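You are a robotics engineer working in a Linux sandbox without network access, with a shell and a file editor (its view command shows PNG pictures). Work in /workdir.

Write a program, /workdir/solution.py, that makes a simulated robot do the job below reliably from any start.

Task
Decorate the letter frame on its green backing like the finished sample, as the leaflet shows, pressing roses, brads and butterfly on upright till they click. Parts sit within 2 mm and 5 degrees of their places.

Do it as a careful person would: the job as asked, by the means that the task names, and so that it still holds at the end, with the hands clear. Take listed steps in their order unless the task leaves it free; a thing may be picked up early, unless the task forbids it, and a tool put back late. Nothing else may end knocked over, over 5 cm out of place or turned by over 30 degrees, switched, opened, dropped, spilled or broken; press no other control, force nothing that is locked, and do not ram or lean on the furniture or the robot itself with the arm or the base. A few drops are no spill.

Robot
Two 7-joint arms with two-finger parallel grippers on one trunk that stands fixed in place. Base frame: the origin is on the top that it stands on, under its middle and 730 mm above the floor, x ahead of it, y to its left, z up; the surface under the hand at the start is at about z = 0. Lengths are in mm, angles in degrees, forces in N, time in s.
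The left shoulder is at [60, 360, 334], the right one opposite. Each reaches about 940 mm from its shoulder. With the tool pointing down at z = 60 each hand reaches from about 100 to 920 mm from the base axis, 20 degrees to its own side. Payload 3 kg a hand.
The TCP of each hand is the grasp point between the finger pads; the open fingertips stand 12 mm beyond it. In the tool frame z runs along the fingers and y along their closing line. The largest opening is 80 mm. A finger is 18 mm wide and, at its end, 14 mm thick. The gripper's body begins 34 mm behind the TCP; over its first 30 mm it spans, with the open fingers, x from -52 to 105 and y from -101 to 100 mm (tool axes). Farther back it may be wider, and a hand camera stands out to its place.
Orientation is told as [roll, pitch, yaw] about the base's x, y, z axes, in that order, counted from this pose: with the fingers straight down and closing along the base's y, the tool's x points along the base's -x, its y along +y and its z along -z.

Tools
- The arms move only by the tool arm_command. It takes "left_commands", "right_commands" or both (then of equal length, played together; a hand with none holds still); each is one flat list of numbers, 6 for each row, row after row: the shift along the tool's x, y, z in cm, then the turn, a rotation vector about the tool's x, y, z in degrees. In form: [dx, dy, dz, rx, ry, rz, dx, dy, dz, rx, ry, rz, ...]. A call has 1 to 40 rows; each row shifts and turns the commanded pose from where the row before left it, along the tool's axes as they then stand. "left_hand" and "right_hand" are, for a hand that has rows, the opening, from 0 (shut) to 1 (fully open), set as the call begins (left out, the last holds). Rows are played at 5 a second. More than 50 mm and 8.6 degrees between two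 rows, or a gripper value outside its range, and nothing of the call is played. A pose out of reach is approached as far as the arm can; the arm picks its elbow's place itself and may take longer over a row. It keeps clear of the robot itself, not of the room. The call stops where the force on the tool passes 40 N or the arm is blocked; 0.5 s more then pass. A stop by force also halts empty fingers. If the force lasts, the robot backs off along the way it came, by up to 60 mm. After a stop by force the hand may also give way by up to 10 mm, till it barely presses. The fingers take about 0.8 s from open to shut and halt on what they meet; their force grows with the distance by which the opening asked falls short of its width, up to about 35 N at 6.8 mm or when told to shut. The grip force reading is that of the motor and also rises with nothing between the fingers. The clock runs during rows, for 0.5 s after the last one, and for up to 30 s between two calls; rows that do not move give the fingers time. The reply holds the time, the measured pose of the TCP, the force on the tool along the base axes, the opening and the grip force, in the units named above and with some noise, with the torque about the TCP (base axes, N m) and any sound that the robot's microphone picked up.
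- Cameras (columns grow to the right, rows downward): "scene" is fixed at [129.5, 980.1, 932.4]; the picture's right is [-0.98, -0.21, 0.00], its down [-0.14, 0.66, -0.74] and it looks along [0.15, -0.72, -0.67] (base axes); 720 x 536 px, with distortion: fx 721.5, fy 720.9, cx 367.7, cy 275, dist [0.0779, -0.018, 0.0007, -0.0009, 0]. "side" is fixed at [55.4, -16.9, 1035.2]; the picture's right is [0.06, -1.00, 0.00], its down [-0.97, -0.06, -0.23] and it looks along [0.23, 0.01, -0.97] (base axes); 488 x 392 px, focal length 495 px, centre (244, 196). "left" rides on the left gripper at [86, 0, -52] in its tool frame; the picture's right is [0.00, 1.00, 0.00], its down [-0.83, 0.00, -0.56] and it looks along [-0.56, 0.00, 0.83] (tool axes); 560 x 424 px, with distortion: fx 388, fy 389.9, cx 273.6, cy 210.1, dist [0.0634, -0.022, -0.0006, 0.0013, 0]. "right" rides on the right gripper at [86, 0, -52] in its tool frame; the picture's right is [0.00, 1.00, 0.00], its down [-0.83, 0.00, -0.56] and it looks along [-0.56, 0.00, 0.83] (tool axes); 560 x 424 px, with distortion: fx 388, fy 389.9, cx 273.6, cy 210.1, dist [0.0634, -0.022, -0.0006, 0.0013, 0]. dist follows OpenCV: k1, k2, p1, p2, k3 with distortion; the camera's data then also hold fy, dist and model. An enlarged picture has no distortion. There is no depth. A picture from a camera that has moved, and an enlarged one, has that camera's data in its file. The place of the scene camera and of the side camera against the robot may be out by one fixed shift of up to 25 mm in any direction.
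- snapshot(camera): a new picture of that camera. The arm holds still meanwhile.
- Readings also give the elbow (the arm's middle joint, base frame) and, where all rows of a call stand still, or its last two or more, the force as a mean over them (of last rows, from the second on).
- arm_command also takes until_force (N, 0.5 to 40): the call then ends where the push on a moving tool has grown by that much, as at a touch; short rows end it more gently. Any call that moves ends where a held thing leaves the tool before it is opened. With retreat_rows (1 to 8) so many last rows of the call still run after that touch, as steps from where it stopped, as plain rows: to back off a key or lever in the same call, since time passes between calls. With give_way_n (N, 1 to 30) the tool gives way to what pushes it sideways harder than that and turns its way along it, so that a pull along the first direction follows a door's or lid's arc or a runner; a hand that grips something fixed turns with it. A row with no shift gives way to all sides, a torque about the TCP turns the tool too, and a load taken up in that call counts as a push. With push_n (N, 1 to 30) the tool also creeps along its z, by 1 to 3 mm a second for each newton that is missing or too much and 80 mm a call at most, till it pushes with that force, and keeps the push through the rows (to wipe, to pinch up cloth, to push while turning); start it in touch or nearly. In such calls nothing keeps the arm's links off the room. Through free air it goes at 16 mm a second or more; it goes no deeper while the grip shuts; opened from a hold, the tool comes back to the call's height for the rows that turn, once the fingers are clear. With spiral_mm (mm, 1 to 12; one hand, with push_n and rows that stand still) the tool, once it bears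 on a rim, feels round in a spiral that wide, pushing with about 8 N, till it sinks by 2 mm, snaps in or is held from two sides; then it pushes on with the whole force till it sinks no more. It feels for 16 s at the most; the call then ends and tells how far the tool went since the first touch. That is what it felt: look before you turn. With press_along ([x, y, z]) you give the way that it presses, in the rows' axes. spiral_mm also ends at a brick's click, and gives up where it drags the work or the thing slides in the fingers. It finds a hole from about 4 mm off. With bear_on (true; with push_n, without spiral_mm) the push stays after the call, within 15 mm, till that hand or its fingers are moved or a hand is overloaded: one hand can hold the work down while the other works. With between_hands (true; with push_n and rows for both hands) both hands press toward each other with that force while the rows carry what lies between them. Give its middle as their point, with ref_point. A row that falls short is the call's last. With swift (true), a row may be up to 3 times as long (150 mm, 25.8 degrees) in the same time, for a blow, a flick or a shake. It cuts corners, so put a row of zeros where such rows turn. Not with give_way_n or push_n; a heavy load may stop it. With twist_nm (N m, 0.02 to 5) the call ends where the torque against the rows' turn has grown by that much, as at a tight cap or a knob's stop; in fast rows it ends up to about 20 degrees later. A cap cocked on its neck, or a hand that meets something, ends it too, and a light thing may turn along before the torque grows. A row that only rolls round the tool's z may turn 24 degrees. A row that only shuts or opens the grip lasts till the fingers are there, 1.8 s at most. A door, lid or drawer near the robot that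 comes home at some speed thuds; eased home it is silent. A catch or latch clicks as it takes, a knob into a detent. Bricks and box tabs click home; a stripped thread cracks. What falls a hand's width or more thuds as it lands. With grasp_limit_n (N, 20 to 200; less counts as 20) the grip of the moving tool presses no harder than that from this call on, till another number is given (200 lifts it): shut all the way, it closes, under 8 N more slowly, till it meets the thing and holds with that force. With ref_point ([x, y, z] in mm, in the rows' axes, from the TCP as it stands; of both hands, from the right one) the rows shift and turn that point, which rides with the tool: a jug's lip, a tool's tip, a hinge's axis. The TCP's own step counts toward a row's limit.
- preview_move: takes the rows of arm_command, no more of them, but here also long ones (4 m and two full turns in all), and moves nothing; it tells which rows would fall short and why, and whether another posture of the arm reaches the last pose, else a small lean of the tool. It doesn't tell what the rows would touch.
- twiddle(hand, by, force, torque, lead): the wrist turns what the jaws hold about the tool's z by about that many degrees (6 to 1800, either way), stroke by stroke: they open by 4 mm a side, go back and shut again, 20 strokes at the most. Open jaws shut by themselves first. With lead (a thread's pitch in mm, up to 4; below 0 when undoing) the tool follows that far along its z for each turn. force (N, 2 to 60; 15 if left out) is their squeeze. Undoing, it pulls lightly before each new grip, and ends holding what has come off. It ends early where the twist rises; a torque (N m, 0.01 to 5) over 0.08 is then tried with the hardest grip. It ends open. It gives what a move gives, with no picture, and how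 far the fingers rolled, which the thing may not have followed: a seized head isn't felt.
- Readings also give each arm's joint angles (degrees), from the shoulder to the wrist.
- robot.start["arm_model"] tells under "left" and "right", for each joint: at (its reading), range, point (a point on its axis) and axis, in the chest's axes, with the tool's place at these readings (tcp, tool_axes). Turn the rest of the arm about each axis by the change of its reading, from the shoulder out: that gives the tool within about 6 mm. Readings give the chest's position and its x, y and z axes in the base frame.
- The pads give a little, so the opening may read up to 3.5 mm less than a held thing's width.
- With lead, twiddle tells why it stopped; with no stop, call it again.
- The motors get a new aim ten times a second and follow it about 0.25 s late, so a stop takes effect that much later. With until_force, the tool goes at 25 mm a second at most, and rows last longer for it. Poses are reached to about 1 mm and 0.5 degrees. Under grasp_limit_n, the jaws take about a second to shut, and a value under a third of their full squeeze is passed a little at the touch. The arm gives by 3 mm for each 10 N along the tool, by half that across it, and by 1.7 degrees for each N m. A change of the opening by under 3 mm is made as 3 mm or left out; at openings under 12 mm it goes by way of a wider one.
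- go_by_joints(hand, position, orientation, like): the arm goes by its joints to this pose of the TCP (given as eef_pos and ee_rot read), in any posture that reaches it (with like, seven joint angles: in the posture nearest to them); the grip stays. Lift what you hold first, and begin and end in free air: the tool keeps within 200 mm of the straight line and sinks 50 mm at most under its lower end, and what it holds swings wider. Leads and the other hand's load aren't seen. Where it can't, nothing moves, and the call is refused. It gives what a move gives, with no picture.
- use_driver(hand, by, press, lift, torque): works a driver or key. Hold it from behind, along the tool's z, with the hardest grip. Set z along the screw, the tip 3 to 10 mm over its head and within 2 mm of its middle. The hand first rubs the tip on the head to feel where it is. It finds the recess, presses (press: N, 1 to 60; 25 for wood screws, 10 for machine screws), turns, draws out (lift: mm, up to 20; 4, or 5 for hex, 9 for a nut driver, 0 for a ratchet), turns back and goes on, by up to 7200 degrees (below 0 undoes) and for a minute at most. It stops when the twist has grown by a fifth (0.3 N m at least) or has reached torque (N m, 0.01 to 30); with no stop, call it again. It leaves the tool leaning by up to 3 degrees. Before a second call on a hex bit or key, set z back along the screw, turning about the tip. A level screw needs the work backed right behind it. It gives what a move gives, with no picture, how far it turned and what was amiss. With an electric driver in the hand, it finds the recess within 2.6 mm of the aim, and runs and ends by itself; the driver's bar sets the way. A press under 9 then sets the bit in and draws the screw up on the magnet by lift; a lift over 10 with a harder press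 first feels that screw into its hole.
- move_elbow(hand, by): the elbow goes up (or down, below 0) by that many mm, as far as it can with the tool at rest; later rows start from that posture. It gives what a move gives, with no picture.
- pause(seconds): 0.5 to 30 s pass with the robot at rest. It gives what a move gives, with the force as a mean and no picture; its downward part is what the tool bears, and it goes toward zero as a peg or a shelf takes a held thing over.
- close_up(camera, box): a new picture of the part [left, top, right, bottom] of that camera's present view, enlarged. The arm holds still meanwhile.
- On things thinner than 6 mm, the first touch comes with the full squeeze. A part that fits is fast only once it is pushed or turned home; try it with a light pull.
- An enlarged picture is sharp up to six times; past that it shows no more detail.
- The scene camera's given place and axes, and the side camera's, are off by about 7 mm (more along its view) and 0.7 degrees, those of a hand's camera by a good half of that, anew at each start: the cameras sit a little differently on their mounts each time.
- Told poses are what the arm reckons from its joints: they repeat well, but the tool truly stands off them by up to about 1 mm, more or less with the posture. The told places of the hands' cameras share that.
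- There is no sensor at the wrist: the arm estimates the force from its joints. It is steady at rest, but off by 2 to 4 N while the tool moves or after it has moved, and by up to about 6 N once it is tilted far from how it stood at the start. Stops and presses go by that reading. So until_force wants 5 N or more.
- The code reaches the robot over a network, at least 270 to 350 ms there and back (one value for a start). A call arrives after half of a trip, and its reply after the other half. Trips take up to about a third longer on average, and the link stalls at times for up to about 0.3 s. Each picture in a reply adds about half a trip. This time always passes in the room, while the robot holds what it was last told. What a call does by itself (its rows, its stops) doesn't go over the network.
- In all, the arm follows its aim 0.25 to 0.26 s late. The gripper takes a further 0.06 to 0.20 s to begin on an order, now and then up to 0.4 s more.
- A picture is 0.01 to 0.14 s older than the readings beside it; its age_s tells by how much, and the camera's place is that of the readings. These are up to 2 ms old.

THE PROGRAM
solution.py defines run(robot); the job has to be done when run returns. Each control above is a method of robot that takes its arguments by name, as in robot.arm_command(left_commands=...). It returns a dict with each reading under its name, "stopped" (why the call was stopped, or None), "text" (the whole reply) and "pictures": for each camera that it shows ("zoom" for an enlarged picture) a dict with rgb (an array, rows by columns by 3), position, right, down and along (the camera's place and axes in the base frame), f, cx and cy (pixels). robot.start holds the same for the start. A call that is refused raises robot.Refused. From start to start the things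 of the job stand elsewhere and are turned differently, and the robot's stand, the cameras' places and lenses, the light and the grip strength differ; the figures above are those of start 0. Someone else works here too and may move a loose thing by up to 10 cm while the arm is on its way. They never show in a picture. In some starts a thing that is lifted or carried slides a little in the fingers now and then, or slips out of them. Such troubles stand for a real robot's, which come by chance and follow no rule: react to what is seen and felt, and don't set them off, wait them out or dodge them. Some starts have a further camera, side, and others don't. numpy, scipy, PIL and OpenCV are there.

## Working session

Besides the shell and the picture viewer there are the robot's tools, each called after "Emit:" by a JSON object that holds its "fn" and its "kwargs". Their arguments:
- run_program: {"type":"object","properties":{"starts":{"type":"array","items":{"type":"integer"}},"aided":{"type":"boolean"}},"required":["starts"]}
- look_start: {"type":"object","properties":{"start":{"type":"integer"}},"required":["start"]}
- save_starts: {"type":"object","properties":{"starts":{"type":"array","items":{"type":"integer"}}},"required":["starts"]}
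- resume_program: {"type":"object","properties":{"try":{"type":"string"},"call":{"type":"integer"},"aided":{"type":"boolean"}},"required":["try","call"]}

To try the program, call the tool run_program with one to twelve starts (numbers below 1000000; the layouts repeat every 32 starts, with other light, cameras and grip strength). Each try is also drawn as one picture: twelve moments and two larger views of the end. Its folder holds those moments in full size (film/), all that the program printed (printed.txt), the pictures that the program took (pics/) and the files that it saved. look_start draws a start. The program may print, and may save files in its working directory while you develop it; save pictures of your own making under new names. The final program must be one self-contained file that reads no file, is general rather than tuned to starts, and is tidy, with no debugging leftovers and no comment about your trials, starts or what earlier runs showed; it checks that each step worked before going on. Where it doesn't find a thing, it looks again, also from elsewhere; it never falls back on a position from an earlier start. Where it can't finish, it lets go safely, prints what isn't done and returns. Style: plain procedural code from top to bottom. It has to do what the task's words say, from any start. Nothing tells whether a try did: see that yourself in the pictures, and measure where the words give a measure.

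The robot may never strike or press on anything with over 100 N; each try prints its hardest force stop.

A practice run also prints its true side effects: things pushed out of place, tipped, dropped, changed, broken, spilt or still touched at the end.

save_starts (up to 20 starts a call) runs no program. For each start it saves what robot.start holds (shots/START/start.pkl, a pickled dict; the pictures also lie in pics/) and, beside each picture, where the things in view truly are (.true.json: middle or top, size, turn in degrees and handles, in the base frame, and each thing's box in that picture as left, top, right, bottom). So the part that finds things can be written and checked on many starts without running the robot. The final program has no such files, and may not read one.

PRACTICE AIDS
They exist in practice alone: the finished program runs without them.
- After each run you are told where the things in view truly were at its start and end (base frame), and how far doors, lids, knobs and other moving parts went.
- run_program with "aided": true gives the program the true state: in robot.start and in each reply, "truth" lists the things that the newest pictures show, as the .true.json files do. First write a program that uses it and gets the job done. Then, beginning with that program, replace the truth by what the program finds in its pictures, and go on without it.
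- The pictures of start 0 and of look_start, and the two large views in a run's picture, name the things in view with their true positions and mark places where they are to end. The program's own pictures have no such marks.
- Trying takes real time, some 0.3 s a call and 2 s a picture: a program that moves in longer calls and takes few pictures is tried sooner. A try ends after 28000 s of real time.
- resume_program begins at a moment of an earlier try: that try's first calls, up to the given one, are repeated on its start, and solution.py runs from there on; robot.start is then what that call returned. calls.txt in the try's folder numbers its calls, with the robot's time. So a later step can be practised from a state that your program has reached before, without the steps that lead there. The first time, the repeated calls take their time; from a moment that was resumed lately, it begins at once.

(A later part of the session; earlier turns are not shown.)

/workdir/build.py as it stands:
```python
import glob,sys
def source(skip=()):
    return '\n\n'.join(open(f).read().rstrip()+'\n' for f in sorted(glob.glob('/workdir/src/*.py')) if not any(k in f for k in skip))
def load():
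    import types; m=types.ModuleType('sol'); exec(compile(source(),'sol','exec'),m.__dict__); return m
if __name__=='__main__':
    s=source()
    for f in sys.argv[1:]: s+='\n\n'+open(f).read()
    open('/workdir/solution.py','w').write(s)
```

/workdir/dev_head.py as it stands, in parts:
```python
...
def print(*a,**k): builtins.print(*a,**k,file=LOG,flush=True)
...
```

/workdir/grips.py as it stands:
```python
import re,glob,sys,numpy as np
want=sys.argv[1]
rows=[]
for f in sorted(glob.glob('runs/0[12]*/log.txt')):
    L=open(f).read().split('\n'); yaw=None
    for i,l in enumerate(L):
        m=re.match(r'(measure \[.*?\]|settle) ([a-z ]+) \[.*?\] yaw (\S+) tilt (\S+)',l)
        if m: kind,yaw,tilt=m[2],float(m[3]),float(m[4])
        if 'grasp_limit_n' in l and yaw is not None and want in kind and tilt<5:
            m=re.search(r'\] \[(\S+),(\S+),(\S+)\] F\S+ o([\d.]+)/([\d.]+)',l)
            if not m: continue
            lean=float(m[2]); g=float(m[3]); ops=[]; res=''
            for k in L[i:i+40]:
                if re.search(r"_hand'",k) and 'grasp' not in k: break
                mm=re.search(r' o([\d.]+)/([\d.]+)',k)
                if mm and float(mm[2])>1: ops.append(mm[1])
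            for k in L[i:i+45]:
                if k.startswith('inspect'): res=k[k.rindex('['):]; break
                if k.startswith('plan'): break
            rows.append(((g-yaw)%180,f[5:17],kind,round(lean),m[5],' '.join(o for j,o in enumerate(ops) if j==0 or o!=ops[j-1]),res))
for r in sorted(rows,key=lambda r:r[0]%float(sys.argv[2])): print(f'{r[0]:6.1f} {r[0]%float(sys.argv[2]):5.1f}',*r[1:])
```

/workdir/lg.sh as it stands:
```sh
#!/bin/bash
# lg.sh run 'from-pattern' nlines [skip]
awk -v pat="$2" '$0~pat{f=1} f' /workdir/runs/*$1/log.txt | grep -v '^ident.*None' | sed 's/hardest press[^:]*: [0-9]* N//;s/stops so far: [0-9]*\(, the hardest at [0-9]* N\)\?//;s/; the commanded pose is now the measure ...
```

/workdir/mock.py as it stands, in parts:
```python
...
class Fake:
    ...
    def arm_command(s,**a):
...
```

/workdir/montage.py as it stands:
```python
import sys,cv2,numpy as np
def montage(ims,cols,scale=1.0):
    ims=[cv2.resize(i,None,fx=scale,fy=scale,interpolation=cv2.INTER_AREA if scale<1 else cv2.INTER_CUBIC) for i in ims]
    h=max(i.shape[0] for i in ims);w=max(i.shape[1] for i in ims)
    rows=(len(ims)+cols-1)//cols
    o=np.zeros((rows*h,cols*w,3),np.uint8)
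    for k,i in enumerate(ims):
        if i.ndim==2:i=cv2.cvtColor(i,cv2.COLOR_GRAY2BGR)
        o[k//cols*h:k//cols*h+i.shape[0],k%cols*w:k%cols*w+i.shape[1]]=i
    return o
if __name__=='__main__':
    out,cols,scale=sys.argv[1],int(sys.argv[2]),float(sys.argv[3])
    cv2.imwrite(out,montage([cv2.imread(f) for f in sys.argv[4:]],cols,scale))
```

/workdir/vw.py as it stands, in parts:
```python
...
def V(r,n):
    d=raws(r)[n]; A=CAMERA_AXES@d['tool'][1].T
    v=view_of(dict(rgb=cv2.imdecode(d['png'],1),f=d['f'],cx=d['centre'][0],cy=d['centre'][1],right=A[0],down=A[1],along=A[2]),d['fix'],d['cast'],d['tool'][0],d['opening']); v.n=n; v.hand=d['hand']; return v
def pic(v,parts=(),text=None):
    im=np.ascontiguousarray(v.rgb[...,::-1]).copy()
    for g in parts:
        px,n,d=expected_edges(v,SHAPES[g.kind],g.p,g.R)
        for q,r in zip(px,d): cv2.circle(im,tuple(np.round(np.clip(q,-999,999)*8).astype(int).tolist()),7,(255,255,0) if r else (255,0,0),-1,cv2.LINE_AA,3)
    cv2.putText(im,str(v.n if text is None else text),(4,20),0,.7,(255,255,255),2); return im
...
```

```bash
cd /workdir; grep -h -E "grasp_limit" runs/020_start*/log.txt | grep -E "_hand': 0\.(54|38|3[0-9]|4|5)" | sed 's/head pan.*//' | sed 's/.*\] F/F/' | cut -c1-330; grep -h -c crack runs/020*/log.txt
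```

```text
F[0.5,-1.4,0.3] o44.8/3.2  {'grasp_limit_n': 25, 'right_hand': 0.54} 
F[-2.1,-1.2,-0.2] o45.0/3.1  {'grasp_limit_n': 25, 'left_hand': 0.54} 
F[-2.5,2.2,0.4] o30.8/22.1  {'grasp_limit_n': 25, 'left_hand': 0.31} 
F[-1.5,-0.6,0.9] o30.9/1.5  {'grasp_limit_n': 25, 'left_hand': 0.38} 
F[-1.6,-0.3,-0.1] o44.3/4.0  {'grasp_limit_n': 25, 'left_hand': 0.54} 
F[-3.3,0.9,0.8] o44.8/3.5  {'grasp_limit_n': 25, 'left_hand': 0.54} 
F[-2.9,2.0,-0.4] o44.8/4.1  {'grasp_limit_n': 25, 'left_hand': 0.54} 
F[1.9,2.3,-0.3] o30.5/22.7  {'grasp_limit_n': 25, 'right_hand': 0.31} 
F[-1.7,1.4,0.6] o30.0/22.1  {'grasp_limit_n': 25, 'left_hand': 0.31} 
F[2.4,0.9,0.5] o31.3/2.8  {'grasp_limit_n': 25, 'right_hand': 0.38} 
F[1.8,-0.8,0.4] o42.0/5.7  {'grasp_limit_n': 25, 'left_hand': 0.54} stopped in row 2 (left hand): the held thing left the tool; the commanded pose is now the measured one STOP
F[-0.8,-0.8,0.4] o44.2/3.8  {'grasp_limit_n': 25, 'right_hand': 0.54} 
F[0.4,1.5,5.2] o29.9/22.4  {'grasp_limit_n': 25, 'right_hand': 0.31} 
F[1.3,-0.7,-0.1] o30.6/22.5  {'grasp_limit_n': 25, 'left_hand': 0.31} 
F[-0.5,-0.4,2.2] o28.7/2.8  {'grasp_limit_n': 25, 'left_hand': 0.38} stopped in row 2 (left hand): the held thing left the tool; the commanded pose is now the measured one STOP
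F[-0.4,-1.8,0.4] o28.6/3.6  {'grasp_limit_n': 25, 'left_hand': 0.38} stopped in row 2 (left hand): the held thing left the tool; the commanded pose is now the measured one STOP
F[-2.3,1.7,4.0] o44.4/3.1  {'grasp_limit_n': 25, 'right_hand': 0.54} 
F[1.9,0.6,0.8] o44.8/3.5  {'grasp_limit_n': 25, 'left_hand': 0.54} 
F[1.6,-0.3,2.7] o44.8/3.4  {'grasp_limit_n': 25, 'right_hand': 0.54} 
F[1.8,-0.2,-1.0] o30.3/23.7  {'grasp_limit_n': 25, 'left_hand': 0.31} 
F[1.9,-0.6,1.1] o30.7/0.9  {'grasp_limit_n': 25, 'left_hand': 0.38} stopped in row 6 (left hand): the held thing left the tool; the commanded pose is now the measured one STOP
F[2.5,0.0,-0.2] o38.9/0.0  {'grasp_limit_n': 25, 'left_hand': 0.48} 
F[2.1,0.8,1.0] o35.1/1.0  {'grasp_limit_n': 25, 'left_hand': 0.44} 
F[1.8,0.1,1.0] o31.1/2.6  {'grasp_limit_n': 25, 'left_hand': 0.38} 
F[0.5,-0.1,-0.2] o42.7/6.4  {'grasp_limit_n': 25, 'right_hand': 0.54} stopped in row 3 (right hand): the held thing left the tool; the commanded pose is now the measured one STOP
F[-0.8,0.4,1.3] o38.9/12.2  {'grasp_limit_n': 25, 'left_hand': 0.54} heard: crack stopped in row 6 (left hand): the held thing left the tool; the commanded pose is now the measured one STOP
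F[-0.7,-1.2,1.7] o43.7/0.0  {'grasp_limit_n': 25, 'left_hand': 0.54} 
F[0.1,-0.8,-0.8] o42.0/0.0  {'grasp_limit_n': 25, 'right_hand': 0.54} 
F[-2.0,-0.1,0.0] o43.9/0.0  {'grasp_limit_n': 25, 'right_hand': 0.54} hardest press of base, trunk or arm so far: 62 N stops so far: 1 
F[3.1,-0.5,-0.1] o44.7/2.7  {'grasp_limit_n': 25, 'left_hand': 0.54} 
F[2.9,1.6,0.0] o44.7/2.8  {'grasp_limit_n': 25, 'left_hand': 0.54} 
F[0.8,-0.5,1.7] o45.0/2.9  {'grasp_limit_n': 25, 'right_hand': 0.54} 
F[-0.8,2.4,-0.9] o30.9/18.5  {'grasp_limit_n': 25, 'left_hand': 0.31} 
F[2.0,3.1,-0.8] o30.3/15.7  {'grasp_limit_n': 25, 'left_hand': 0.31} 
F[3.1,2.6,-0.8] o31.2/1.3  {'grasp_limit_n': 25, 'left_hand': 0.38} 
F[3.2,1.7,-0.4] o34.5/12.0  {'grasp_limit_n': 25, 'left_hand': 0.38} 
F[0.6,-2.5,3.0] o38.2/13.3  {'grasp_limit_n': 25, 'left_hand': 0.54} heard: crack stopped in row 3 (left hand): the held thing left the tool; the commanded pose is now the measured one STOP
F[2.3,0.2,3.3] o44.6/3.7  {'grasp_limit_n': 25, 'left_hand': 0.54} 
F[0.4,-0.7,-0.1] o30.6/23.4  {'grasp_limit_n': 25, 'left_hand': 0.31} 
F[1.4,-2.0,1.7] o31.3/3.2  {'grasp_limit_n': 25, 'left_hand': 0.38} 
F[1.3,-0.8,4.2] o30.6/1.4  {'grasp_limit_n': 25, 'left_hand': 0.38} stopped in row 5 (left hand): the held thing left the tool; the commanded pose is now the measured one STOP
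0
0
0
0
1
0
1
0
```

```bash
cd /workdir; cp solution.py sol_dev020.py
cat > solution.py <<'E'
def run(robot):
    def c(n,o=None,**k):
        if o is not None: k['left_hand']=o/80
        r=robot.arm_command(left_commands=[0.0]*6*n,**k)
        t=' '.join(l for l in r['text'].split('\n') if 'heard' in l or 'stopped' in l)[:60]
        return f"{r['left_opening']}/{r['left_finger_force']}"+(f'<{t}>' if t else '')
    def cyc(name,o,start=57.5,**k):
        c(3,start)
        print(name,o,c(1,o,**k),c(1),c(1),c(3))
    c(1,57.5,grasp_limit_n=200)
    for o in (46,45,44,43.5,43.5,43.5,43.5,43.5,43.5,42.5,42.5,42.5,41.5,41.5): cyc('free',o)
    for o in (43.5,43.5,43.5): cyc('free53',o,53)
    for o in (45,45,43.5,43.5,43.5,43.5,43.5,43.5): cyc('lim',o,grasp_limit_n=25)
E
```

```text
(no output)
```

Emit:
{"fn": "resume_program", "kwargs": {"try": "020_start82", "call": 220}}

```text
start 82: the program ran to its end; ended at 510 s after 126 calls; force stops 0; side effects: lf leaves1 broken; picture: runs/021_start82/film.png
truly, at the start (base frame, mm): crackled frame middle [370.0, 250.0, 17.0], turned -90.0 degrees; dotted letter middle [154.0, 55.0, 10.0], turned 107.0 degrees; curled swirl middle [405.0, -274.0, 11.0], turned -121.0 degrees; long swirl middle [421.0, -360.0, 9.0], turned -11.0 degrees; leaf collar middle [385.0, -171.0, 10.0], turned 176.0 degrees; leaf collar middle [311.0, -257.0, 10.0], turned -65.0 degrees; cream frame rose middle [172.0, -229.0, 16.0], turned 158.0 degrees; pink frame rose middle [208.0, -174.0, 16.0], turned 175.0 degrees; teal frame rose middle [480.0, -127.0, 15.0], turned -41.0 degrees; teal frame rose middle [190.0, -319.0, 15.0], turned -19.0 degrees; teal frame rose middle [214.0, -96.0, 15.0], turned -179.0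 degrees; bronze butterfly middle [216.0, 303.0, 13.0], turned -76.0 degrees; brass letter brad middle [199.0, -49.0, 12.0], turned -39.0 degrees; steel letter brad middle [452.0, 123.0, 12.0], turned -110.0 degrees; steel letter brad middle [155.0, 280.0, 6.0], turned -149.0 degrees; pearl brad middle [229.0, 234.0, 14.0], turned 159.0 degrees
truly, at the end (base frame, mm): crackled frame middle [351.0, -4.0, 25.0], turned -90.0 degrees; dotted letter middle [354.0, -5.0, 21.0], turned -90.0 degrees; curled swirl middle [421.0, 58.0, 27.0], turned -90.0 degrees; long swirl middle [291.0, -67.0, 27.0], turned -89.0 degrees; leaf collar middle [385.0, -171.0, 10.0], turned 176.0 degrees; leaf collar middle [311.0, -256.0, 10.0], turned -65.0 degrees; cream frame rose middle [172.0, -229.0, 16.0], turned 158.0 degrees; pink frame rose middle [208.0, -174.0, 16.0], turned 175.0 degrees; teal frame rose middle [480.0, -127.0, 15.0], turned -41.0 degrees; teal frame rose middle [190.0, -319.0, 15.0], turned -19.0 degrees; teal frame rose middle [214.0, -96.0, 15.0], turned -179.0 degrees; bronze butterfly middle [433.0, -4.0, 29.0], turned -90.0 degrees; brass letter brad middle [199.0, -49.0, 12.0], turned -39.0 degrees; steel letter brad middle [452.0, 123.0, 12.0], turned -110.0 degrees; steel letter brad middle [155.0, 280.0, 6.0], turned -149.0 degrees; pearl brad middle [229.0, 234.0, 14.0], turned 159.0 degrees
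free 46 46.5/2.2 46.5/1.2 46.5/1.7 46.5/1.5
free 45 45.5/2.6 45.4/2.4 45.4/2.4 45.4/2.8
free 44 43.7/5.0<stopped in row 1 (left hand): the held thing left the tool; > 43.7/5.7 43.7/5.5 43.7/5.4
free 43.5 43.0/6.6<stopped in row 1 (left hand): the held thing left the tool; > 43.0/6.3 43.0/6.7 43.0/6.5
free 43.5 44.5/4.2 44.5/3.7 44.5/3.9 44.5/4.4
free 43.5 44.7/3.8 44.6/3.5 44.6/3.9 44.6/3.9
free 43.5 43.6/6.7 43.9/0.1<heard: crack stopped in row 1 (left hand): the held thing le> 43.9/0.1 43.9/0.1
free 43.5 43.9/0.1 43.9/0.1 43.9/0.0 43.9/0.1
free 43.5 43.9/0.2 43.9/0.0 43.9/0.1 43.9/0.0
free 42.5 41.0/2.7 41.0/1.7 41.0/2.7 41.0/2.5
free 42.5 41.0/2.6 41.0/1.9 41.0/2.1 41.0/2.3
free 42.5 41.0/2.4 41.0/2.5 41.0/2.1 41.0/2.4
free 41.5 36.4/13.0<stopped in row 1 (left hand): the held thing left the tool; > 41.9/0.1 42.0/1.0 42.0/0.3
free 41.5 42.0/0.6 42.0/0.2 42.0/0.2 42.0/0.1
free53 43.5 43.9/0.1 43.9/0.1 43.9/0.1 43.9/0.1
free53 43.5 43.9/0.0 43.9/0.1 43.9/0.0 43.9/0.1
free53 43.5 43.9/0.0 43.9/0.0 43.9/0.1 43.9/0.1
lim 45 44.6/0.0 44.6/0.1 44.6/0.0 44.6/0.0
lim 45 44.6/0.0 44.6/0.1 44.6/0.0 44.6/0.1
lim 43.5 43.7/0.0 43.7/0.1 43.7/0.0 43.7/0.1
lim 43.5 43.9/0.0 43.9/0.1 43.9/0.0 43.9/0.1
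lim 43.5 43.6/0.0 43.6/0.0 43.6/0.0 43.6/0.2
lim 43.5 43.6/0.0 43.6/0.0 43.6/0.1 43.6/0.0
lim 43.5 43.6/0.0 43.6/0.1 43.6/0.1 43.6/0.0
lim 43.5 43.9/0.0 43.9/0.2 43.9/0.0 43.9/0.1
```

```bash
cd /workdir; W=200 ./lg.sh 020_start71 'SEAT pink' 75 | sed 's/head pan.*//;s/go_ \(.\) .*/go \1/' | grep -v '^base\|^plan' ; echo; W=200 ./lg.sh 020_start81 'SEAT pink' 80 | sed 's/head pan.*//;s/go_ \(.\) .*/go \1/' | grep -v '^base\|^plan\|^ident'
```

```text
SEAT pink rose [60,40,16] t 1040.5 real 1707 cpu 89 call 643 OK [0,0,0] yaw -0.1 tilt 0.2 [0,0,0.1] s0.78 
 [644] t1044.0 go l
 [645] t1046.5 go l
 [646] t1047.5 arm l [201,-165.8,155.1] [0.1,-1.8,166.2] F[-0.5,-0.1,0.6] o37.3/0.1 
ident 204 1 [213,-169,6] cream rose [212.8,-168.8,6.4] yaw 106.2 tilt 1.3 m115 s0.75 o0.06
 [648] t1050.1 arm l [213.6,-168.3,69.9] [0.3,-1.1,166.3] F[1,-1.6,1.4] o45.4/0.1 {'left_hand': 0.57} 
measure [204, 205] cream rose [212.4,-168.7,5.5] yaw 106.3 tilt 1.8 s0.74 moved [-0.57,0.14,-1.21] [0.3,0.7,0.1]
settle cream rose [213.1,-168.8,6] yaw 106.1 tilt 0.0
 [650] t1053.9 arm l [213.1,-169.6,23.7] [-0.2,-0.2,166.3] F[0.1,-1.5,1.7] o45.4/0.0 {'until_force': 8, 'left_hand': 0.57} 
 [651] t1055.4 arm l [213,-169.4,23.9] [-0.1,-0.2,166.1] F[-0.5,-0.4,2.2] o28.7/2.8 {'grasp_limit_n': 25, 'left_hand': 0.38} stopped in row 2 (left hand): the held thing left the tool STOP
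hold 206 cream rose shift [-1.9,0.11,3.32] turn [6.2,-7.1,8.3] s0.45 at [-3.3,-1.2,21.1] axis [0.112,0.114,-0.987]
 [653] t1056.9 arm l [212.8,-168.9,29.1] [-0.2,-0.2,166.1] F[-1,-0.8,1.2] o29.2/1.7 stopped in row 1 (left hand): the held thing left the tool STOP
Setback: the cream rose has slipped out of the fingers
 [654] t1058.5 arm l [212.8,-168.8,29] [-0.2,-0.2,166.1] F[-1.1,-0.8,1.4] o37.0/0.1 {'left_hand': 0.47} 
 [655] t1060.9 arm l [198.1,-165.7,145.3] [-0.1,-0.2,166.2] F[-1.2,1.6,-0.1] o37.0/0.1 
 [656] t1063.2 go l
 [657] t1065.6 go l
 [658] t1067.4 go r
 [659] t1068.4 arm r [253.8,-159.1,338.9] [0,33.7,13.9] F[0.1,-1.2,0.4] o35.9/0.2 
ident 208 11 [212,-184,6] cream rose [213.5,-168.5,6.6] yaw 106.7 tilt 0.6 m124 s0.77 o0.06
 [662] t1072.8 go r
 [663] t1075.8 go l
 [664] t1078.0 go l
 [665] t1079.0 arm l [198.5,-163.7,154.4] [0.2,0.7,166.7] F[-0.4,0,-1.3] o37.0/0.0 
ident 209 1 [213,-168,6] cream rose [212.9,-169,6.3] yaw 106.7 tilt 1.3 m116 s0.75 o0.05
 [667] t1081.6 arm l [214.1,-168,69.9] [0.6,-0.7,166.8] F[0,-0.7,0.2] o45.0/0.0 {'left_hand': 0.57} 
measure [209, 210] cream rose [212.7,-169,5.8] yaw 106.8 tilt 1.3 s0.74 moved [-0.48,0.04,-1.06] [0.4,0.5,-0]
settle cream rose [213.1,-169,6] yaw 106.6 tilt 0.0
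 [669] t1085.4 arm l [212.7,-168.3,24] [0.1,0,166.3] F[-0.6,-1.6,0] o45.0/0.1 {'until_force': 8, 'left_hand': 0.57} 
 [670] t1086.8 arm l [212.8,-168.3,24.3] [0.2,0,166.3] F[-0.4,-1.8,0.4] o28.6/3.6 {'grasp_limit_n': 25, 'left_hand': 0.38} stopped in row 2 (left hand): the held thing left the tool STOP
hold 211 cream rose shift [-2.41,-0.2,3.43] turn [6.2,-7.2,8] s0.45 at [-3.3,-1.6,21.5] axis [0.117,0.119,-0.986]
 [672] t1090.5 arm l [198.2,-165.1,144.4] [0.1,0,166.3] F[0.6,-0.6,-0.9] o30.4/1.5 
 [673] t1093.0 go l
 [674] t1095.5 go l
 [675] t1096.5 arm l [339.7,132,178.9] [6.9,6.9,-22] F[-0.1,-1.4,-2.2] o30.4/1.8 
 [677] t1098.5 arm l [324.1,154.5,96.2] [6.9,6.9,-22] F[1.1,-0.6,0.1] o30.4/1.4 
hold 214 cream rose shift [-0.31,0.26,-0.68] turn [5.6,-0.3,-0.6] s0.41 at [-3.7,-2.4,20.6] axis [0.124,0.213,-0.969]
goal [323.4,154.4,50.3]
 [680] t1103.0 arm l [324,153.8,53.6] [12.3,7.2,-22.4] F[-1.1,0.6,1.2] o34.9/21.8 {'until_force': 8.0} stopped in row 13 (left hand): the force on the tool changed by as much as was asked; the command
 [681] t1104.2 arm l [324.8,154.9,58.7] [12.7,7.5,-22.3] F[-1.7,0.1,1.1] o34.9/21.4 
 [682] t1106.1 arm l [324.3,154.1,54] [12.7,7.5,-22.3] F[-1.9,0.9,0.7] o34.9/22.0 {'until_force': 8.0} stopped in row 5 (left hand): the force on the tool changed by as much as was asked; the commande
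 [683] t1107.3 arm l [321.9,155.4,59.1] [12.3,7.2,-22.9] F[-1,-0.1,-0.4] o34.9/22.0 
 [684] t1109.0 arm l [321.9,155,54.1] [12.3,7.2,-22.9] F[-1.3,0,1.5] o34.9/21.7 {'until_force': 8.0} stopped in row 4 (left hand): the force on the tool changed by as much as was asked; the commanded 
 [685] t1110.2 arm l [324.1,155.8,59] [12.4,7.2,-22.3] F[-1.8,-1.1,0.1] o34.9/21.5 
 [686] t1111.8 arm l [323.9,155.4,54.2] [12.3,7.2,-22.4] F[-0.4,0.3,0.6] o34.9/22.0 {'until_force': 8.0} stopped in row 4 (left hand): the force on the tool changed by as much as was asked; the comman
 [687] t1113.0 arm l [322.7,153.4,58.7] [12.7,7.5,-22.3] F[0.4,0.4,0.2] o34.9/21.7 
 [688] t1114.7 arm l [322.5,153.5,53.6] [12.7,7.5,-22.3] F[-0.2,0.9,0.6] o34.9/22.2 {'until_force': 8.0} stopped in row 5 (left hand): the force on the tool changed by as much as was asked; the comman
 [689] t1115.9 arm l [323.5,155.5,59.1] [12.2,7.5,-22.4] F[-0.5,-0.7,0.7] o34.9/21.6 
 [690] t1117.6 arm l [323.2,155.2,54] [12.2,7.5,-22.4] F[-0.7,-1,1.2] o34.9/21.6 {'until_force': 8.0} stopped in row 5 (left hand): the force on the tool changed by as much as was asked; the commanded
 [691] t1118.8 arm l [323.8,154.4,58.8] [12.2,7.5,-22.4] F[-1.6,-1.4,0.9] o34.9/21.1 
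 [692] t1120.5 arm l [323.6,153.9,53.9] [12.2,7.5,-22.4] F[-1.6,-1,1.9] o34.9/21.7 {'until_force': 8.0} stopped in row 5 (left hand): the force on the tool changed by as much as was asked; the command
 [693] t1121.7 arm l [325.4,153.2,58.8] [12.6,7.1,-22.4] F[-0.6,-1.5,0.3] o34.9/21.6 
 [694] t1123.5 arm l [326,153.3,53.4] [12.5,7.2,-22.4] F[-0.8,-3,0.2] o34.9/21.6 {'until_force': 8.0} stopped in row 5 (left hand): the force on the tool changed by as much as was asked; the commanded
 [695] t1125.2 arm l [326,153.2,53.3] [12.9,7.5,-22.3] F[-0.8,-2.9,-0.1] o40.9/0.0 {'left_hand': 0.52} 
 [696] t1126.9 arm l [324.1,141.3,101.9] [13.2,7.6,-22.3] F[-0.2,-0.4,0.1] o40.9/0.0 
 [698] t1128.8 arm l [336.2,125,143.2] [13.2,7.6,-22.3] F[2.6,-0.9,0.5] o40.9/0.1 
measure [215, 216] cream rose [332.1,157,28.3] yaw -84.7 tilt 7.3 s0.22 moved [4.33,2.13,-4.11] [5.5,-4.5,5.1]
inspect cream rose [325.1,156.2,29.5] yaw -92.7 tilt 1.4 s0.21 [0.2,0.6,2.7] 
 [700] t1131.1 arm l [326.1,156.4,89.3] [-0.3,0,-22.5] F[-1.3,-0.5,0.4] o3.4/0.0 {'left_hand': 0.0} 
 [701] t1133.5 arm l [325.6,155.8,69.7] [-0.2,0,-22.5] F[-0.7,-0.9,2.8] o0.0/8.0 {'until_force': 8.0} stopped in row 8 (left hand): the force on the tool changed by as much as was asked; the commanded
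 [702] t1135.1 arm l [326.1,155.5,69.2] [-0.2,-0.2,-22.5] F[-1,-0.4,8.3] o0.0/7.8 
 [703] t1136.7 arm l [326.8,154.7,68.7] [-0.2,-0.4,-22.6] F[-0.9,0,16.5] o0.0/8.4 
 [704] t1138.2 arm l [327.5,155.2,68.4] [0,-0.7,-22.4] F[-0.2,1.1,21.9] o0.0/8.4 
 [705] t1139.8 arm l [328.4,155.3,68.1] [0,-0.9,-22.4] F[0.6,2.4,26.3] o0.0/7.6 
 [706] t1141.2 arm l [328.1,154.8,67.5] [0.1,-1,-22.4] F[0.4,3.3,29.3] o0.0/8.1 
 [707] t1142.8 arm l [325.6,156,68.2] [0,-0.1,-22.6] F[-1,0.6,6] o0.0/7.9 
 [708] t1144.8 arm l [325.2,156.1,117.6] [-0.1,0,-22.5] F[-0.9,0.3,-2.2] o0.0/8.1 

SEAT pink rose [60,40,16] t 1094.4 real 1822 cpu 91 call 642 OK [0,0,0] yaw -0.4 tilt 0.0 [0.1,0.1,0.4] s0.77 
 [643] t1098.2 go l
 [644] t1101.1 go l
 [645] t1102.1 arm l [295.5,-173.3,156.5] [-0.4,1.4,156.2] F[1.7,1.3,-0.4] o36.6/0.2 
 [647] t1104.9 arm l [307.5,-178.9,72] [0.1,-1,140.9] F[2.9,1.8,0.3] o45.6/0.1 {'left_hand': 0.57} 
measure [211, 212] cream rose [307.5,-178,5.4] yaw -99.1 tilt 1.0 s0.70 moved [-0.11,0.17,-0.78] [0.2,-0,0]
settle cream rose [307.8,-178.2,5.6] yaw -99.0 tilt 0.0
 [649] t1109.0 arm l [307.2,-178.6,27] [-0.1,0.1,141] F[2.9,2.6,-1.2] o45.6/0.1 {'until_force': 8, 'left_hand': 0.57} 
 [650] t1111.8 arm l [307.3,-178.5,27.3] [-0.1,0.1,141] F[3.1,2.6,-0.8] o31.2/1.3 {'grasp_limit_n': 25, 'left_hand': 0.38} 
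hold 213 cream rose shift [0.06,0.13,0.04] turn [0.4,-0.1,0] s0.44 at [0.2,0.1,21.6] axis [0.003,0.005,-1]
 [652] t1114.8 arm l [295.5,-168.8,144.9] [-0.1,0.2,141] F[2,2.5,-0.7] o31.2/1.6 
 [653] t1116.8 go l
 [654] t1117.9 arm l [309.3,11,182.2] [0,-0.2,149.9] F[0.8,1.4,-0.6] o31.2/1.6 
 [656] t1120.1 arm l [322.7,3.5,97.3] [-0.1,-0.2,149.9] F[2.2,2.4,1] o31.2/1.1 
hold 216 cream rose shift [-0.6,0.69,0.39] turn [-1.9,-0.1,-3.7] s0.43 at [-0.4,1.2,22] axis [0.003,-0.028,-1]
goal [324.2,3.7,52.7]
 [659] t1125.2 arm l [323.7,3.3,54.9] [-1.9,0.1,146.5] F[2.6,3.8,-1.7] o35.1/14.6 {'until_force': 8.0} stopped in row 13 (left hand): the force on the tool changed by as much as was asked; the command
 [660] t1126.9 arm l [323.8,3.3,55] [-1.9,0.1,146.5] F[2.7,3.7,-1.6] o41.1/0.2 {'left_hand': 0.52} 
 [661] t1129.0 arm l [322.7,1.9,105.1] [-1.9,0.1,146.5] F[2.9,2,-0.6] o41.1/0.2 
 [663] t1131.1 arm l [309.4,9.2,144.9] [-1.9,0.1,146.5] F[3.1,3.1,0.2] o41.1/0.1 
measure [217, 218] cream rose [323.4,4.1,31.1] yaw -94.7 tilt 0.3 s0.66 moved [0.21,0.91,-1.66] [0.1,0.3,-4.8]
inspect cream rose [323.4,4.1,31.1] yaw -94.7 tilt 0.3 s0.66 [0.4,0.6,4.6] 
Setback: the cream rose does not sit on its pegs
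 [665] t1133.6 arm l [309.5,9.1,144.7] [-1.9,0.1,146.5] F[3,3.1,0.2] o49.2/0.1 {'left_hand': 0.61} 
 [666] t1136.0 go l
 [667] t1137.0 arm l [308.5,0,179.2] [-0.4,0,-169.7] F[2.1,3.6,-1.7] o49.2/0.3 
 [669] t1139.8 arm l [323.2,3.2,94.3] [-0.4,0,-169.8] F[1.5,2.8,1.1] o45.0/0.1 {'left_hand': 0.57} 
measure [219, 220] cream rose [323.1,3.8,30.5] yaw -94.7 tilt 0.7 s0.68 moved [-0.38,-0.05,-0.82] [-0.9,0.7,0.2]
 [671] t1144.1 arm l [323.1,3.2,48.6] [0,-0.6,-169.7] F[3.4,1.3,-0.3] o45.0/0.1 {'until_force': 8, 'left_hand': 0.57} 
 [672] t1146.7 arm l [323,3.3,48.8] [0,-0.6,-169.7] F[3.2,1.7,-0.4] o34.5/12.0 {'grasp_limit_n': 25, 'left_hand': 0.38} 
hold 221 cream rose shift [0.05,-0.18,-0.02] turn [0,0.1,-0] s0.56 at [0.4,-0.1,18.1] axis [-0,-0.002,-1]
 [674] t1149.5 arm l [308.2,0.4,145.7] [0,-0.6,-169.7] F[1.3,1.7,-0.9] o34.5/11.7 
 [675] t1150.9 go l
 [676] t1152.0 arm l [308.7,-2.1,179.1] [-0.4,0.1,-165] F[2.4,0.8,0] o34.5/11.7 
 [678] t1154.3 arm l [322.8,3.7,93.9] [-0.4,0.1,-165] F[2.6,2.8,0.9] o34.5/12.0 
hold 224 cream rose shift [0.03,-0.05,-0.01] turn [-0,0.2,0] s0.60 at [0.5,-0.2,18.1] axis [-0.003,-0.003,-1]
goal [323.1,3.5,48.5]
 [681] t1159.0 arm l [323.2,3.4,48.4] [-0.3,0.1,-165] F[3.3,1.9,2.9] o34.5/11.3 {'until_force': 8.0} 
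 [682] t1160.7 arm l [323.2,3.3,47.7] [-0.8,0.2,-165] F[1.7,2.6,-0.1] o41.4/0.1 {'left_hand': 0.52} 
 [683] t1162.8 arm l [322.9,2.9,97.1] [-0.8,0.2,-165] F[1.4,0.9,0.4] o41.4/0.1 
 [685] t1164.8 arm l [308.8,-2.7,145.5] [-0.8,0.2,-165] F[1.3,2,-0.5] o41.4/0.1 
measure [225, 226] cream rose [323.7,4,31.4] yaw -90.9 tilt 0.7 s0.71 moved [0.03,0.17,1.27] [-0.4,0.2,-0.9]
inspect cream rose [323.6,4,31.4] yaw -90.9 tilt 0.7 s0.71 [0.2,1.2,1] 
 [687] t1167.0 arm l [323.5,3.9,91.1] [-0.1,0,-165] F[3,2.3,-1.2] o0.0/13.1 {'left_hand': 0.0} 
 [688] t1170.0 arm l [324.3,3.6,64.2] [-0.1,0,-164.9] F[1.2,0.1,2.2] o0.0/12.2 {'until_force': 8.0} 
 [689] t1171.7 arm l [324.1,3.5,63] [-0.1,0,-164.9] F[0.2,3.6,10.3] o0.0/12.9 heard: snap 
 [690] t1172.9 arm l [324.1,3.5,63.1] [-0.1,0,-164.9] F[1.6,2,4.5] o0.0/12.8 
 [691] t1175.0 arm l [324.4,2.6,113.3] [-0.1,0,-165] F[2.3,2.2,0.2] o0.0/13.4 
 [692] t1177.1 arm l [324.4,2.6,113.1] [-0.1,0,-165] F[2.2,2.2,0.3] o49.8/0.1 {'left_hand': 0.62} 
 [694] t1179.1 arm l [309.4,-1.2,144.8] [-0.2,0,-164.9] F[1.4,0.9,1] o49.8/0.1 
measure [227, 228] cream rose [323.2,3.7,29.3] yaw -91.0 tilt 1.1 s0.68 moved [-0.43,-0.24,-2.1] [0,0.8,-0.1]
inspect cream rose [323.2,3.7,29.3] yaw -91.0 tilt 1.0 s0.67 [0.2,1.3,1.1] clicked
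SEAT cream rose [-60,-26,16] t 1179.1 real 1953 cpu 95 call 695 OK [0,0,0] yaw -1.1 tilt 0.7 [0.1,0.1,1.1] s0.67 
 [696] t1182.3 go l
 [697] t1184.8 go l
 [698] t1187.3 go r
 [699] t1188.4 arm r [392.5,-55.7,223] [0.1,33.9,0.1] F[1.1,-0.6,0.1] o22.8/0.0 
 [704] t1193.3 go r
All parts are in place.
```

```bash
cd /workdir; python3 montage.py v/a.png 6 1 runs/020_start71/tiles/{210_ms,211_hold,214_hold,215_ms,216_ms}.png runs/020_start81/tiles/{212_ms,213_hold,216_hold,217_ms,221_hold,224_hold}.png runs/020_start82/tiles/{085_hold,093_hold,089_ms}.png; python3 - <<'E'
import sys; sys.path.insert(0,'/workdir')
from vw import *
a=cv2.imread('v/a.png')
b=montage([pic(V(r,n)) for r,n in (('020_start71',211),('020_start81',213),('020_start81',221))],3,400/560)
b=cv2.resize(b,(a.shape[1],b.shape[0]*a.shape[1]//b.shape[1]))
cv2.imwrite('v/a.png',np.vstack([a,b]))
E
```

```text
(no output)
```

View /workdir/v/a.png

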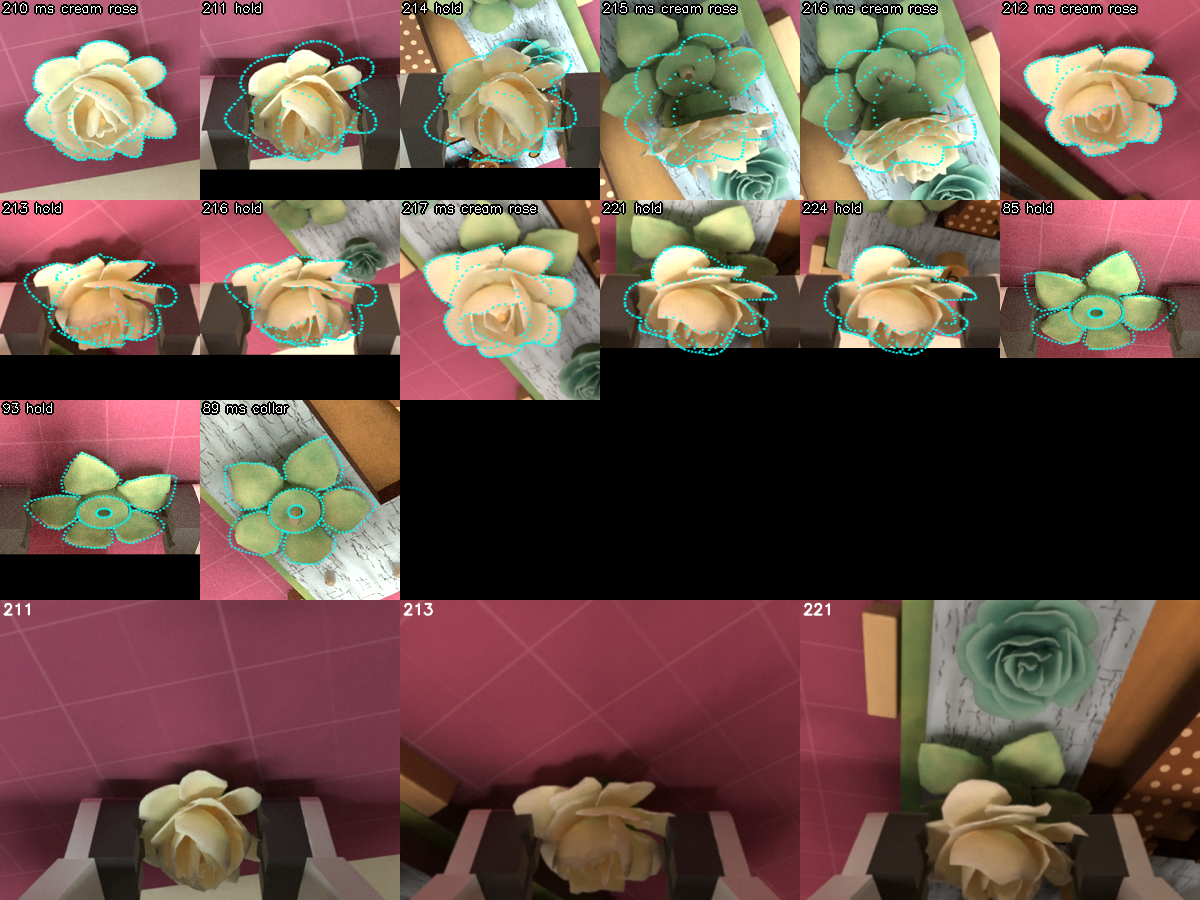

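```bash
cd /workdir; cat > solution.py <<'E'
def run(robot):
    def c(n,o=None,**k):
        if o is not None: k['left_hand']=o/80
        r=robot.arm_command(left_commands=[0.0]*6*n,**k)
        t=' '.join(l for l in r['text'].split('\n') if 'heard' in l or 'stopped' in l)[:24]
        return f"{r['left_opening']}/{r['left_finger_force']}"+(f'<{t}>' if t else '')
    def cyc(o,start=57.5,**k):
        c(1,start)
        return c(1,o,**k)+' '+c(3)
    c(1,57.5,grasp_limit_n=200)
    print('A 45.8',' | '.join(cyc(45.8) for _ in range(12)))
    print('B 45.2',' | '.join(cyc(45.2) for _ in range(12)))
    print('C 49>45.2',' | '.join(cyc(45.2,49) for _ in range(8)))
    print('D lim 45.2',' | '.join(cyc(45.2,grasp_limit_n=25) for _ in range(10)))
    c(1,57.5,grasp_limit_n=200)
    print('E 44.6',' | '.join(cyc(44.6) for _ in range(10)))
    print('F 49>44',' | '.join(cyc(44,49) for _ in range(8)))
E
```

```text
(no output)
```

Emit:
{"fn": "resume_program", "kwargs": {"try": "020_start82", "call": 220}}

```text
start 82: the program ran to its end; ended at 597 s after 182 calls; force stops 0; side effects: lf leaves1 broken; picture: runs/022_start82/film.png
truly, at the start (base frame, mm): crackled frame middle [370.0, 250.0, 17.0], turned -90.0 degrees; dotted letter middle [154.0, 55.0, 10.0], turned 107.0 degrees; curled swirl middle [405.0, -274.0, 11.0], turned -121.0 degrees; long swirl middle [421.0, -360.0, 9.0], turned -11.0 degrees; leaf collar middle [385.0, -171.0, 10.0], turned 176.0 degrees; leaf collar middle [311.0, -257.0, 10.0], turned -65.0 degrees; cream frame rose middle [172.0, -229.0, 16.0], turned 158.0 degrees; pink frame rose middle [208.0, -174.0, 16.0], turned 175.0 degrees; teal frame rose middle [480.0, -127.0, 15.0], turned -41.0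 degrees; teal frame rose middle [190.0, -319.0, 15.0], turned -19.0 degrees; teal frame rose middle [214.0, -96.0, 15.0], turned -179.0 degrees; bronze butterfly middle [216.0, 303.0, 13.0], turned -76.0 degrees; brass letter brad middle [199.0, -49.0, 12.0], turned -39.0 degrees; steel letter brad middle [452.0, 123.0, 12.0], turned -110.0 degrees; steel letter brad middle [155.0, 280.0, 6.0], turned -149.0 degrees; pearl brad middle [229.0, 234.0, 14.0], turned 159.0 degrees
truly, at the end (base frame, mm): crackled frame middle [351.0, -4.0, 25.0], turned -90.0 degrees; dotted letter middle [354.0, -5.0, 21.0], turned -90.0 degrees; curled swirl middle [421.0, 58.0, 27.0], turned -90.0 degrees; long swirl middle [291.0, -67.0, 27.0], turned -89.0 degrees; leaf collar middle [385.0, -171.0, 10.0], turned 176.0 degrees; leaf collar middle [311.0, -256.0, 10.0], turned -64.0 degrees; cream frame rose middle [172.0, -229.0, 16.0], turned 158.0 degrees; pink frame rose middle [208.0, -174.0, 16.0], turned 175.0 degrees; teal frame rose middle [480.0, -127.0, 15.0], turned -41.0 degrees; teal frame rose middle [190.0, -319.0, 15.0], turned -19.0 degrees; teal frame rose middle [214.0, -96.0, 15.0], turned -179.0 degrees; bronze butterfly middle [433.0, -4.0, 29.0], turned -90.0 degrees; brass letter brad middle [199.0, -49.0, 12.0], turned -39.0 degrees; steel letter brad middle [452.0, 123.0, 12.0], turned -110.0 degrees; steel letter brad middle [155.0, 280.0, 6.0], turned -149.0 degrees; pearl brad middle [229.0, 234.0, 14.0], turned 159.0 degrees
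A 45.8 45.8/2.9<stopped in row 1 (left h> 45.8/1.9 | 46.4/1.8 46.3/1.4 | 46.0/2.3 46.0/2.0 | 45.8/2.3<stopped in row 1 (left h> 45.8/2.4 | 46.5/2.0 46.4/1.8 | 46.1/1.7 46.1/2.3 | 45.9/2.8 45.8/2.8<stopped in row 1 (left h> | 46.4/2.1 46.4/1.6 | 46.1/2.6 46.1/2.6 | 45.8/2.7<stopped in row 1 (left h> 45.8/2.5 | 40.0/11.8<heard: crack stopped in > 45.6/0.1 | 45.6/0.1 45.6/0.0
B 45.2 45.6/0.0 45.6/0.1 | 45.6/0.0 45.6/0.0 | 45.6/0.0 45.6/0.0 | 45.6/0.0 45.6/0.1 | 45.6/0.0 45.6/0.1 | 45.6/0.0 45.6/0.1 | 45.6/0.1 45.6/0.0 | 45.6/0.0 45.6/0.1 | 45.6/0.1 45.6/0.1 | 45.6/0.1 45.6/0.1 | 45.6/0.2 45.6/0.0 | 45.6/0.0 45.6/0.2
C 49>45.2 45.6/0.0 45.6/0.0 | 45.6/0.1 45.6/0.0 | 45.6/0.0 45.6/0.0 | 45.6/0.2 45.6/0.1 | 45.6/0.0 45.6/0.1 | 45.6/0.0 45.6/0.1 | 45.6/0.1 45.6/0.2 | 45.6/0.0 45.6/0.1
D lim 45.2 45.1/0.7 45.1/0.1 | 45.2/0.5 45.2/0.4 | 45.1/0.7 45.1/0.6 | 45.2/0.3 45.2/0.5 | 45.4/0.4 45.4/0.2 | 45.6/0.0 45.6/0.0 | 45.8/0.1 45.8/0.0 | 45.1/0.1 45.1/0.8 | 45.2/0.6 45.2/0.9 | 45.5/0.0 45.5/0.0
E 44.6 44.7/0.9 44.7/0.4 | 43.0/2.7 42.9/2.5 | 43.0/2.2 42.9/2.3 | 43.3/3.4 43.0/1.8 | 43.0/2.3 43.0/2.3 | 43.0/1.7 43.0/2.2 | 43.3/2.8 43.0/2.1 | 43.4/3.0 43.0/2.3 | 43.4/3.0 43.0/2.0 | 43.3/2.7 43.0/1.9
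F 49>44 44.3/0.1 44.3/0.0 | 44.3/0.1 44.3/0.0 | 44.3/0.0 44.3/0.1 | 44.3/0.0 44.3/0.0 | 44.3/0.0 44.3/0.1 | 44.3/0.1 44.3/0.2 | 44.3/0.1 44.3/0.0 | 44.3/0.1 44.3/0.0
```

```bash
cd /workdir; W=220 ./lg.sh 020_start77 'SEAT collar' 400 | sed 's/head pan.*//' | grep -v '^base' | grep -n -B12 -A6 'did not get to its place' | cut -c1-260; grep -n 'hardest press' runs/020_start77/log.txt | head -2 | cut -c1-400
```

```text
293- [769] t957.2 arm l [265.6,-396.5,150.4] [2.4,0.9,-76.3] F[0.6,0,0] o51.6/0.0 
294-ident 441 1 [264,-377,6] collar [265.8,-378,5.9] yaw 14.2 tilt 10.8 m128 s0.81 o0.06
295-plan collar right [264,-375.9,22.8] yaw 70 lean 43 w 48.5 cost 22.6 STAGE
296- [771] t960.5 go_ l [493.3,-88.1,394.1] [20,10.2,-48.9] F[0.9,-1.4,1] o51.6/0.2 [34,20,23,84,-26,91,8] 
297- [772] t962.9 go_ l [404.9,297.5,520.7] [18.5,16,-8.3] F[2.4,-0.2,0.1] o51.6/0.0 [10,-25,8,115,-14,108,4] 
298- [773] t964.5 go_ l [341.2,360.2,608.2] [0,-0.1,0.3] F[0.6,0.1,0.9] o51.6/0.1 [0,-42,0,115,0,107,0] 
299- [774] t966.9 go_ r [361.3,-412.5,242.4] [-41.1,57.7,-3.7] F[-0.3,-0.1,0.6] o49.9/0.2 [-30,3,40,138,-30,102,4] 
300- [775] t969.5 go_ r [285.4,-320.9,133.6] [0.1,43.4,70.2] F[0.6,-0.3,1.5] o49.9/0.1 [-75,48,96,161,-60,95,9] 
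301- [776] t970.5 arm r [285.5,-321,133.6] [0.2,43.5,70.2] F[0.6,-0.4,1.7] o49.9/0.0 
302-ident 442 1 [266,-379,6] collar [263.6,-376.3,6.1] yaw 12.6 tilt 15.2 m105 s0.73 o0.12
303-plan collar right [262.1,-373.9,23.1] yaw 68 lean 45 w 48.5 cost 22.4 STAGE
304- [778] t974.7 arm r [287.3,-320,133.5] [0.5,42.8,70.4] F[0.7,0.4,1.5] o57.8/0.1 {'right_hand': 0.72} the right forearm leant on something, up to 63 N stopped in row 1 (right hand): the arm was blocked STOP
305:Setback: the arm did not get to its place
306- [779] t976.3 arm r [287.2,-320.2,133.6] [0.5,42.8,70.4] F[0.3,0.1,2.7] o66.0/0.0 {'right_hand': 0.82} 
307-plan collar right [266.7,-377.8,22.3] yaw 32 lean 45 w 48.5 cost 25.5 STAGE
308- [780] t979.1 go_ r [238.9,-365.6,121.4] [15.6,73.1,61.6] F[0,-1,1.2] o66.0/0.1 [-18,18,38,152,-29,90,-1] 
309- [781] t980.9 go_ r [318.5,-345.4,132.6] [0.2,45,32.7] F[-0.7,0.1,1.1] o66.0/0.0 [-0,1,13,153,-15,70,-9] 
310- [782] t981.9 arm r [318.1,-345.5,132.4] [0.2,45.1,32.8] F[-0.7,0.1,0.9] o66.0/0.1 
311-ident 443 1 [264,-377,6] collar [264.9,-376.5,6] yaw 11.9 tilt 16.7 m98 s0.71 o0.14
841:  [778] t974.7 arm r [287.3,-320.0,133.5] [0.5,42.8,70.4] F[0.7,0.4,1.5] o57.8/0.1  {'right_hand': 0.72} the right forearm leant on something, up to 63 N hardest press of base, trunk or arm so far: 62 N stops so far: 1 stopped in row 1 (right hand): the arm was blocked; the commanded pose is now the measured one STOP
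843:  [779] t976.3 arm r [287.2,-320.2,133.6] [0.5,42.8,70.4] F[0.3,0.1,2.7] o66.0/0.0  {'right_hand': 0.82} hardest press of base, trunk or arm so far: 62 N stops so far: 1 
```

```bash
cd /workdir; cat > solution.py <<'E'
def run(robot):
    def c(n,o=None,z=0,**k):
        if o is not None: k['left_hand']=o/80
        r=robot.arm_command(left_commands=[0,0,z/n,0,0,0]*n,**k)
        t=''.join('C' if 'heard' in l else 'S' for l in r['text'].split('\n') if 'heard' in l or 'stopped' in l)
        return f"{r['left_opening']}/{r['left_finger_force']}"+t
    def cyc(o,start=57.5,**k):
        c(1,start)
        return c(1,o,**k)
    def series(n,o,start=57.5,**k): print(start,'>',o,k,' '.join(cyc(o,start,**k) for _ in range(n)))
    c(1,57.5,grasp_limit_n=200)
    c(4,None,-2.0)
    print('air',' '.join(f'{o}:'+cyc(o) for o in (47,46,45.2,44.6,44.6,44.6,44,43.5,43,42.5,42.5,42,41.5)))
    c(4,57.5,2.0)
    series(8,47.6); series(15,47.1); series(15,47.1,51); series(15,46.6,51); series(15,46.6); series(15,46.1,50); series(15,45.5,50);series(15,44.5,50)
E
```

```text
(no output)
```

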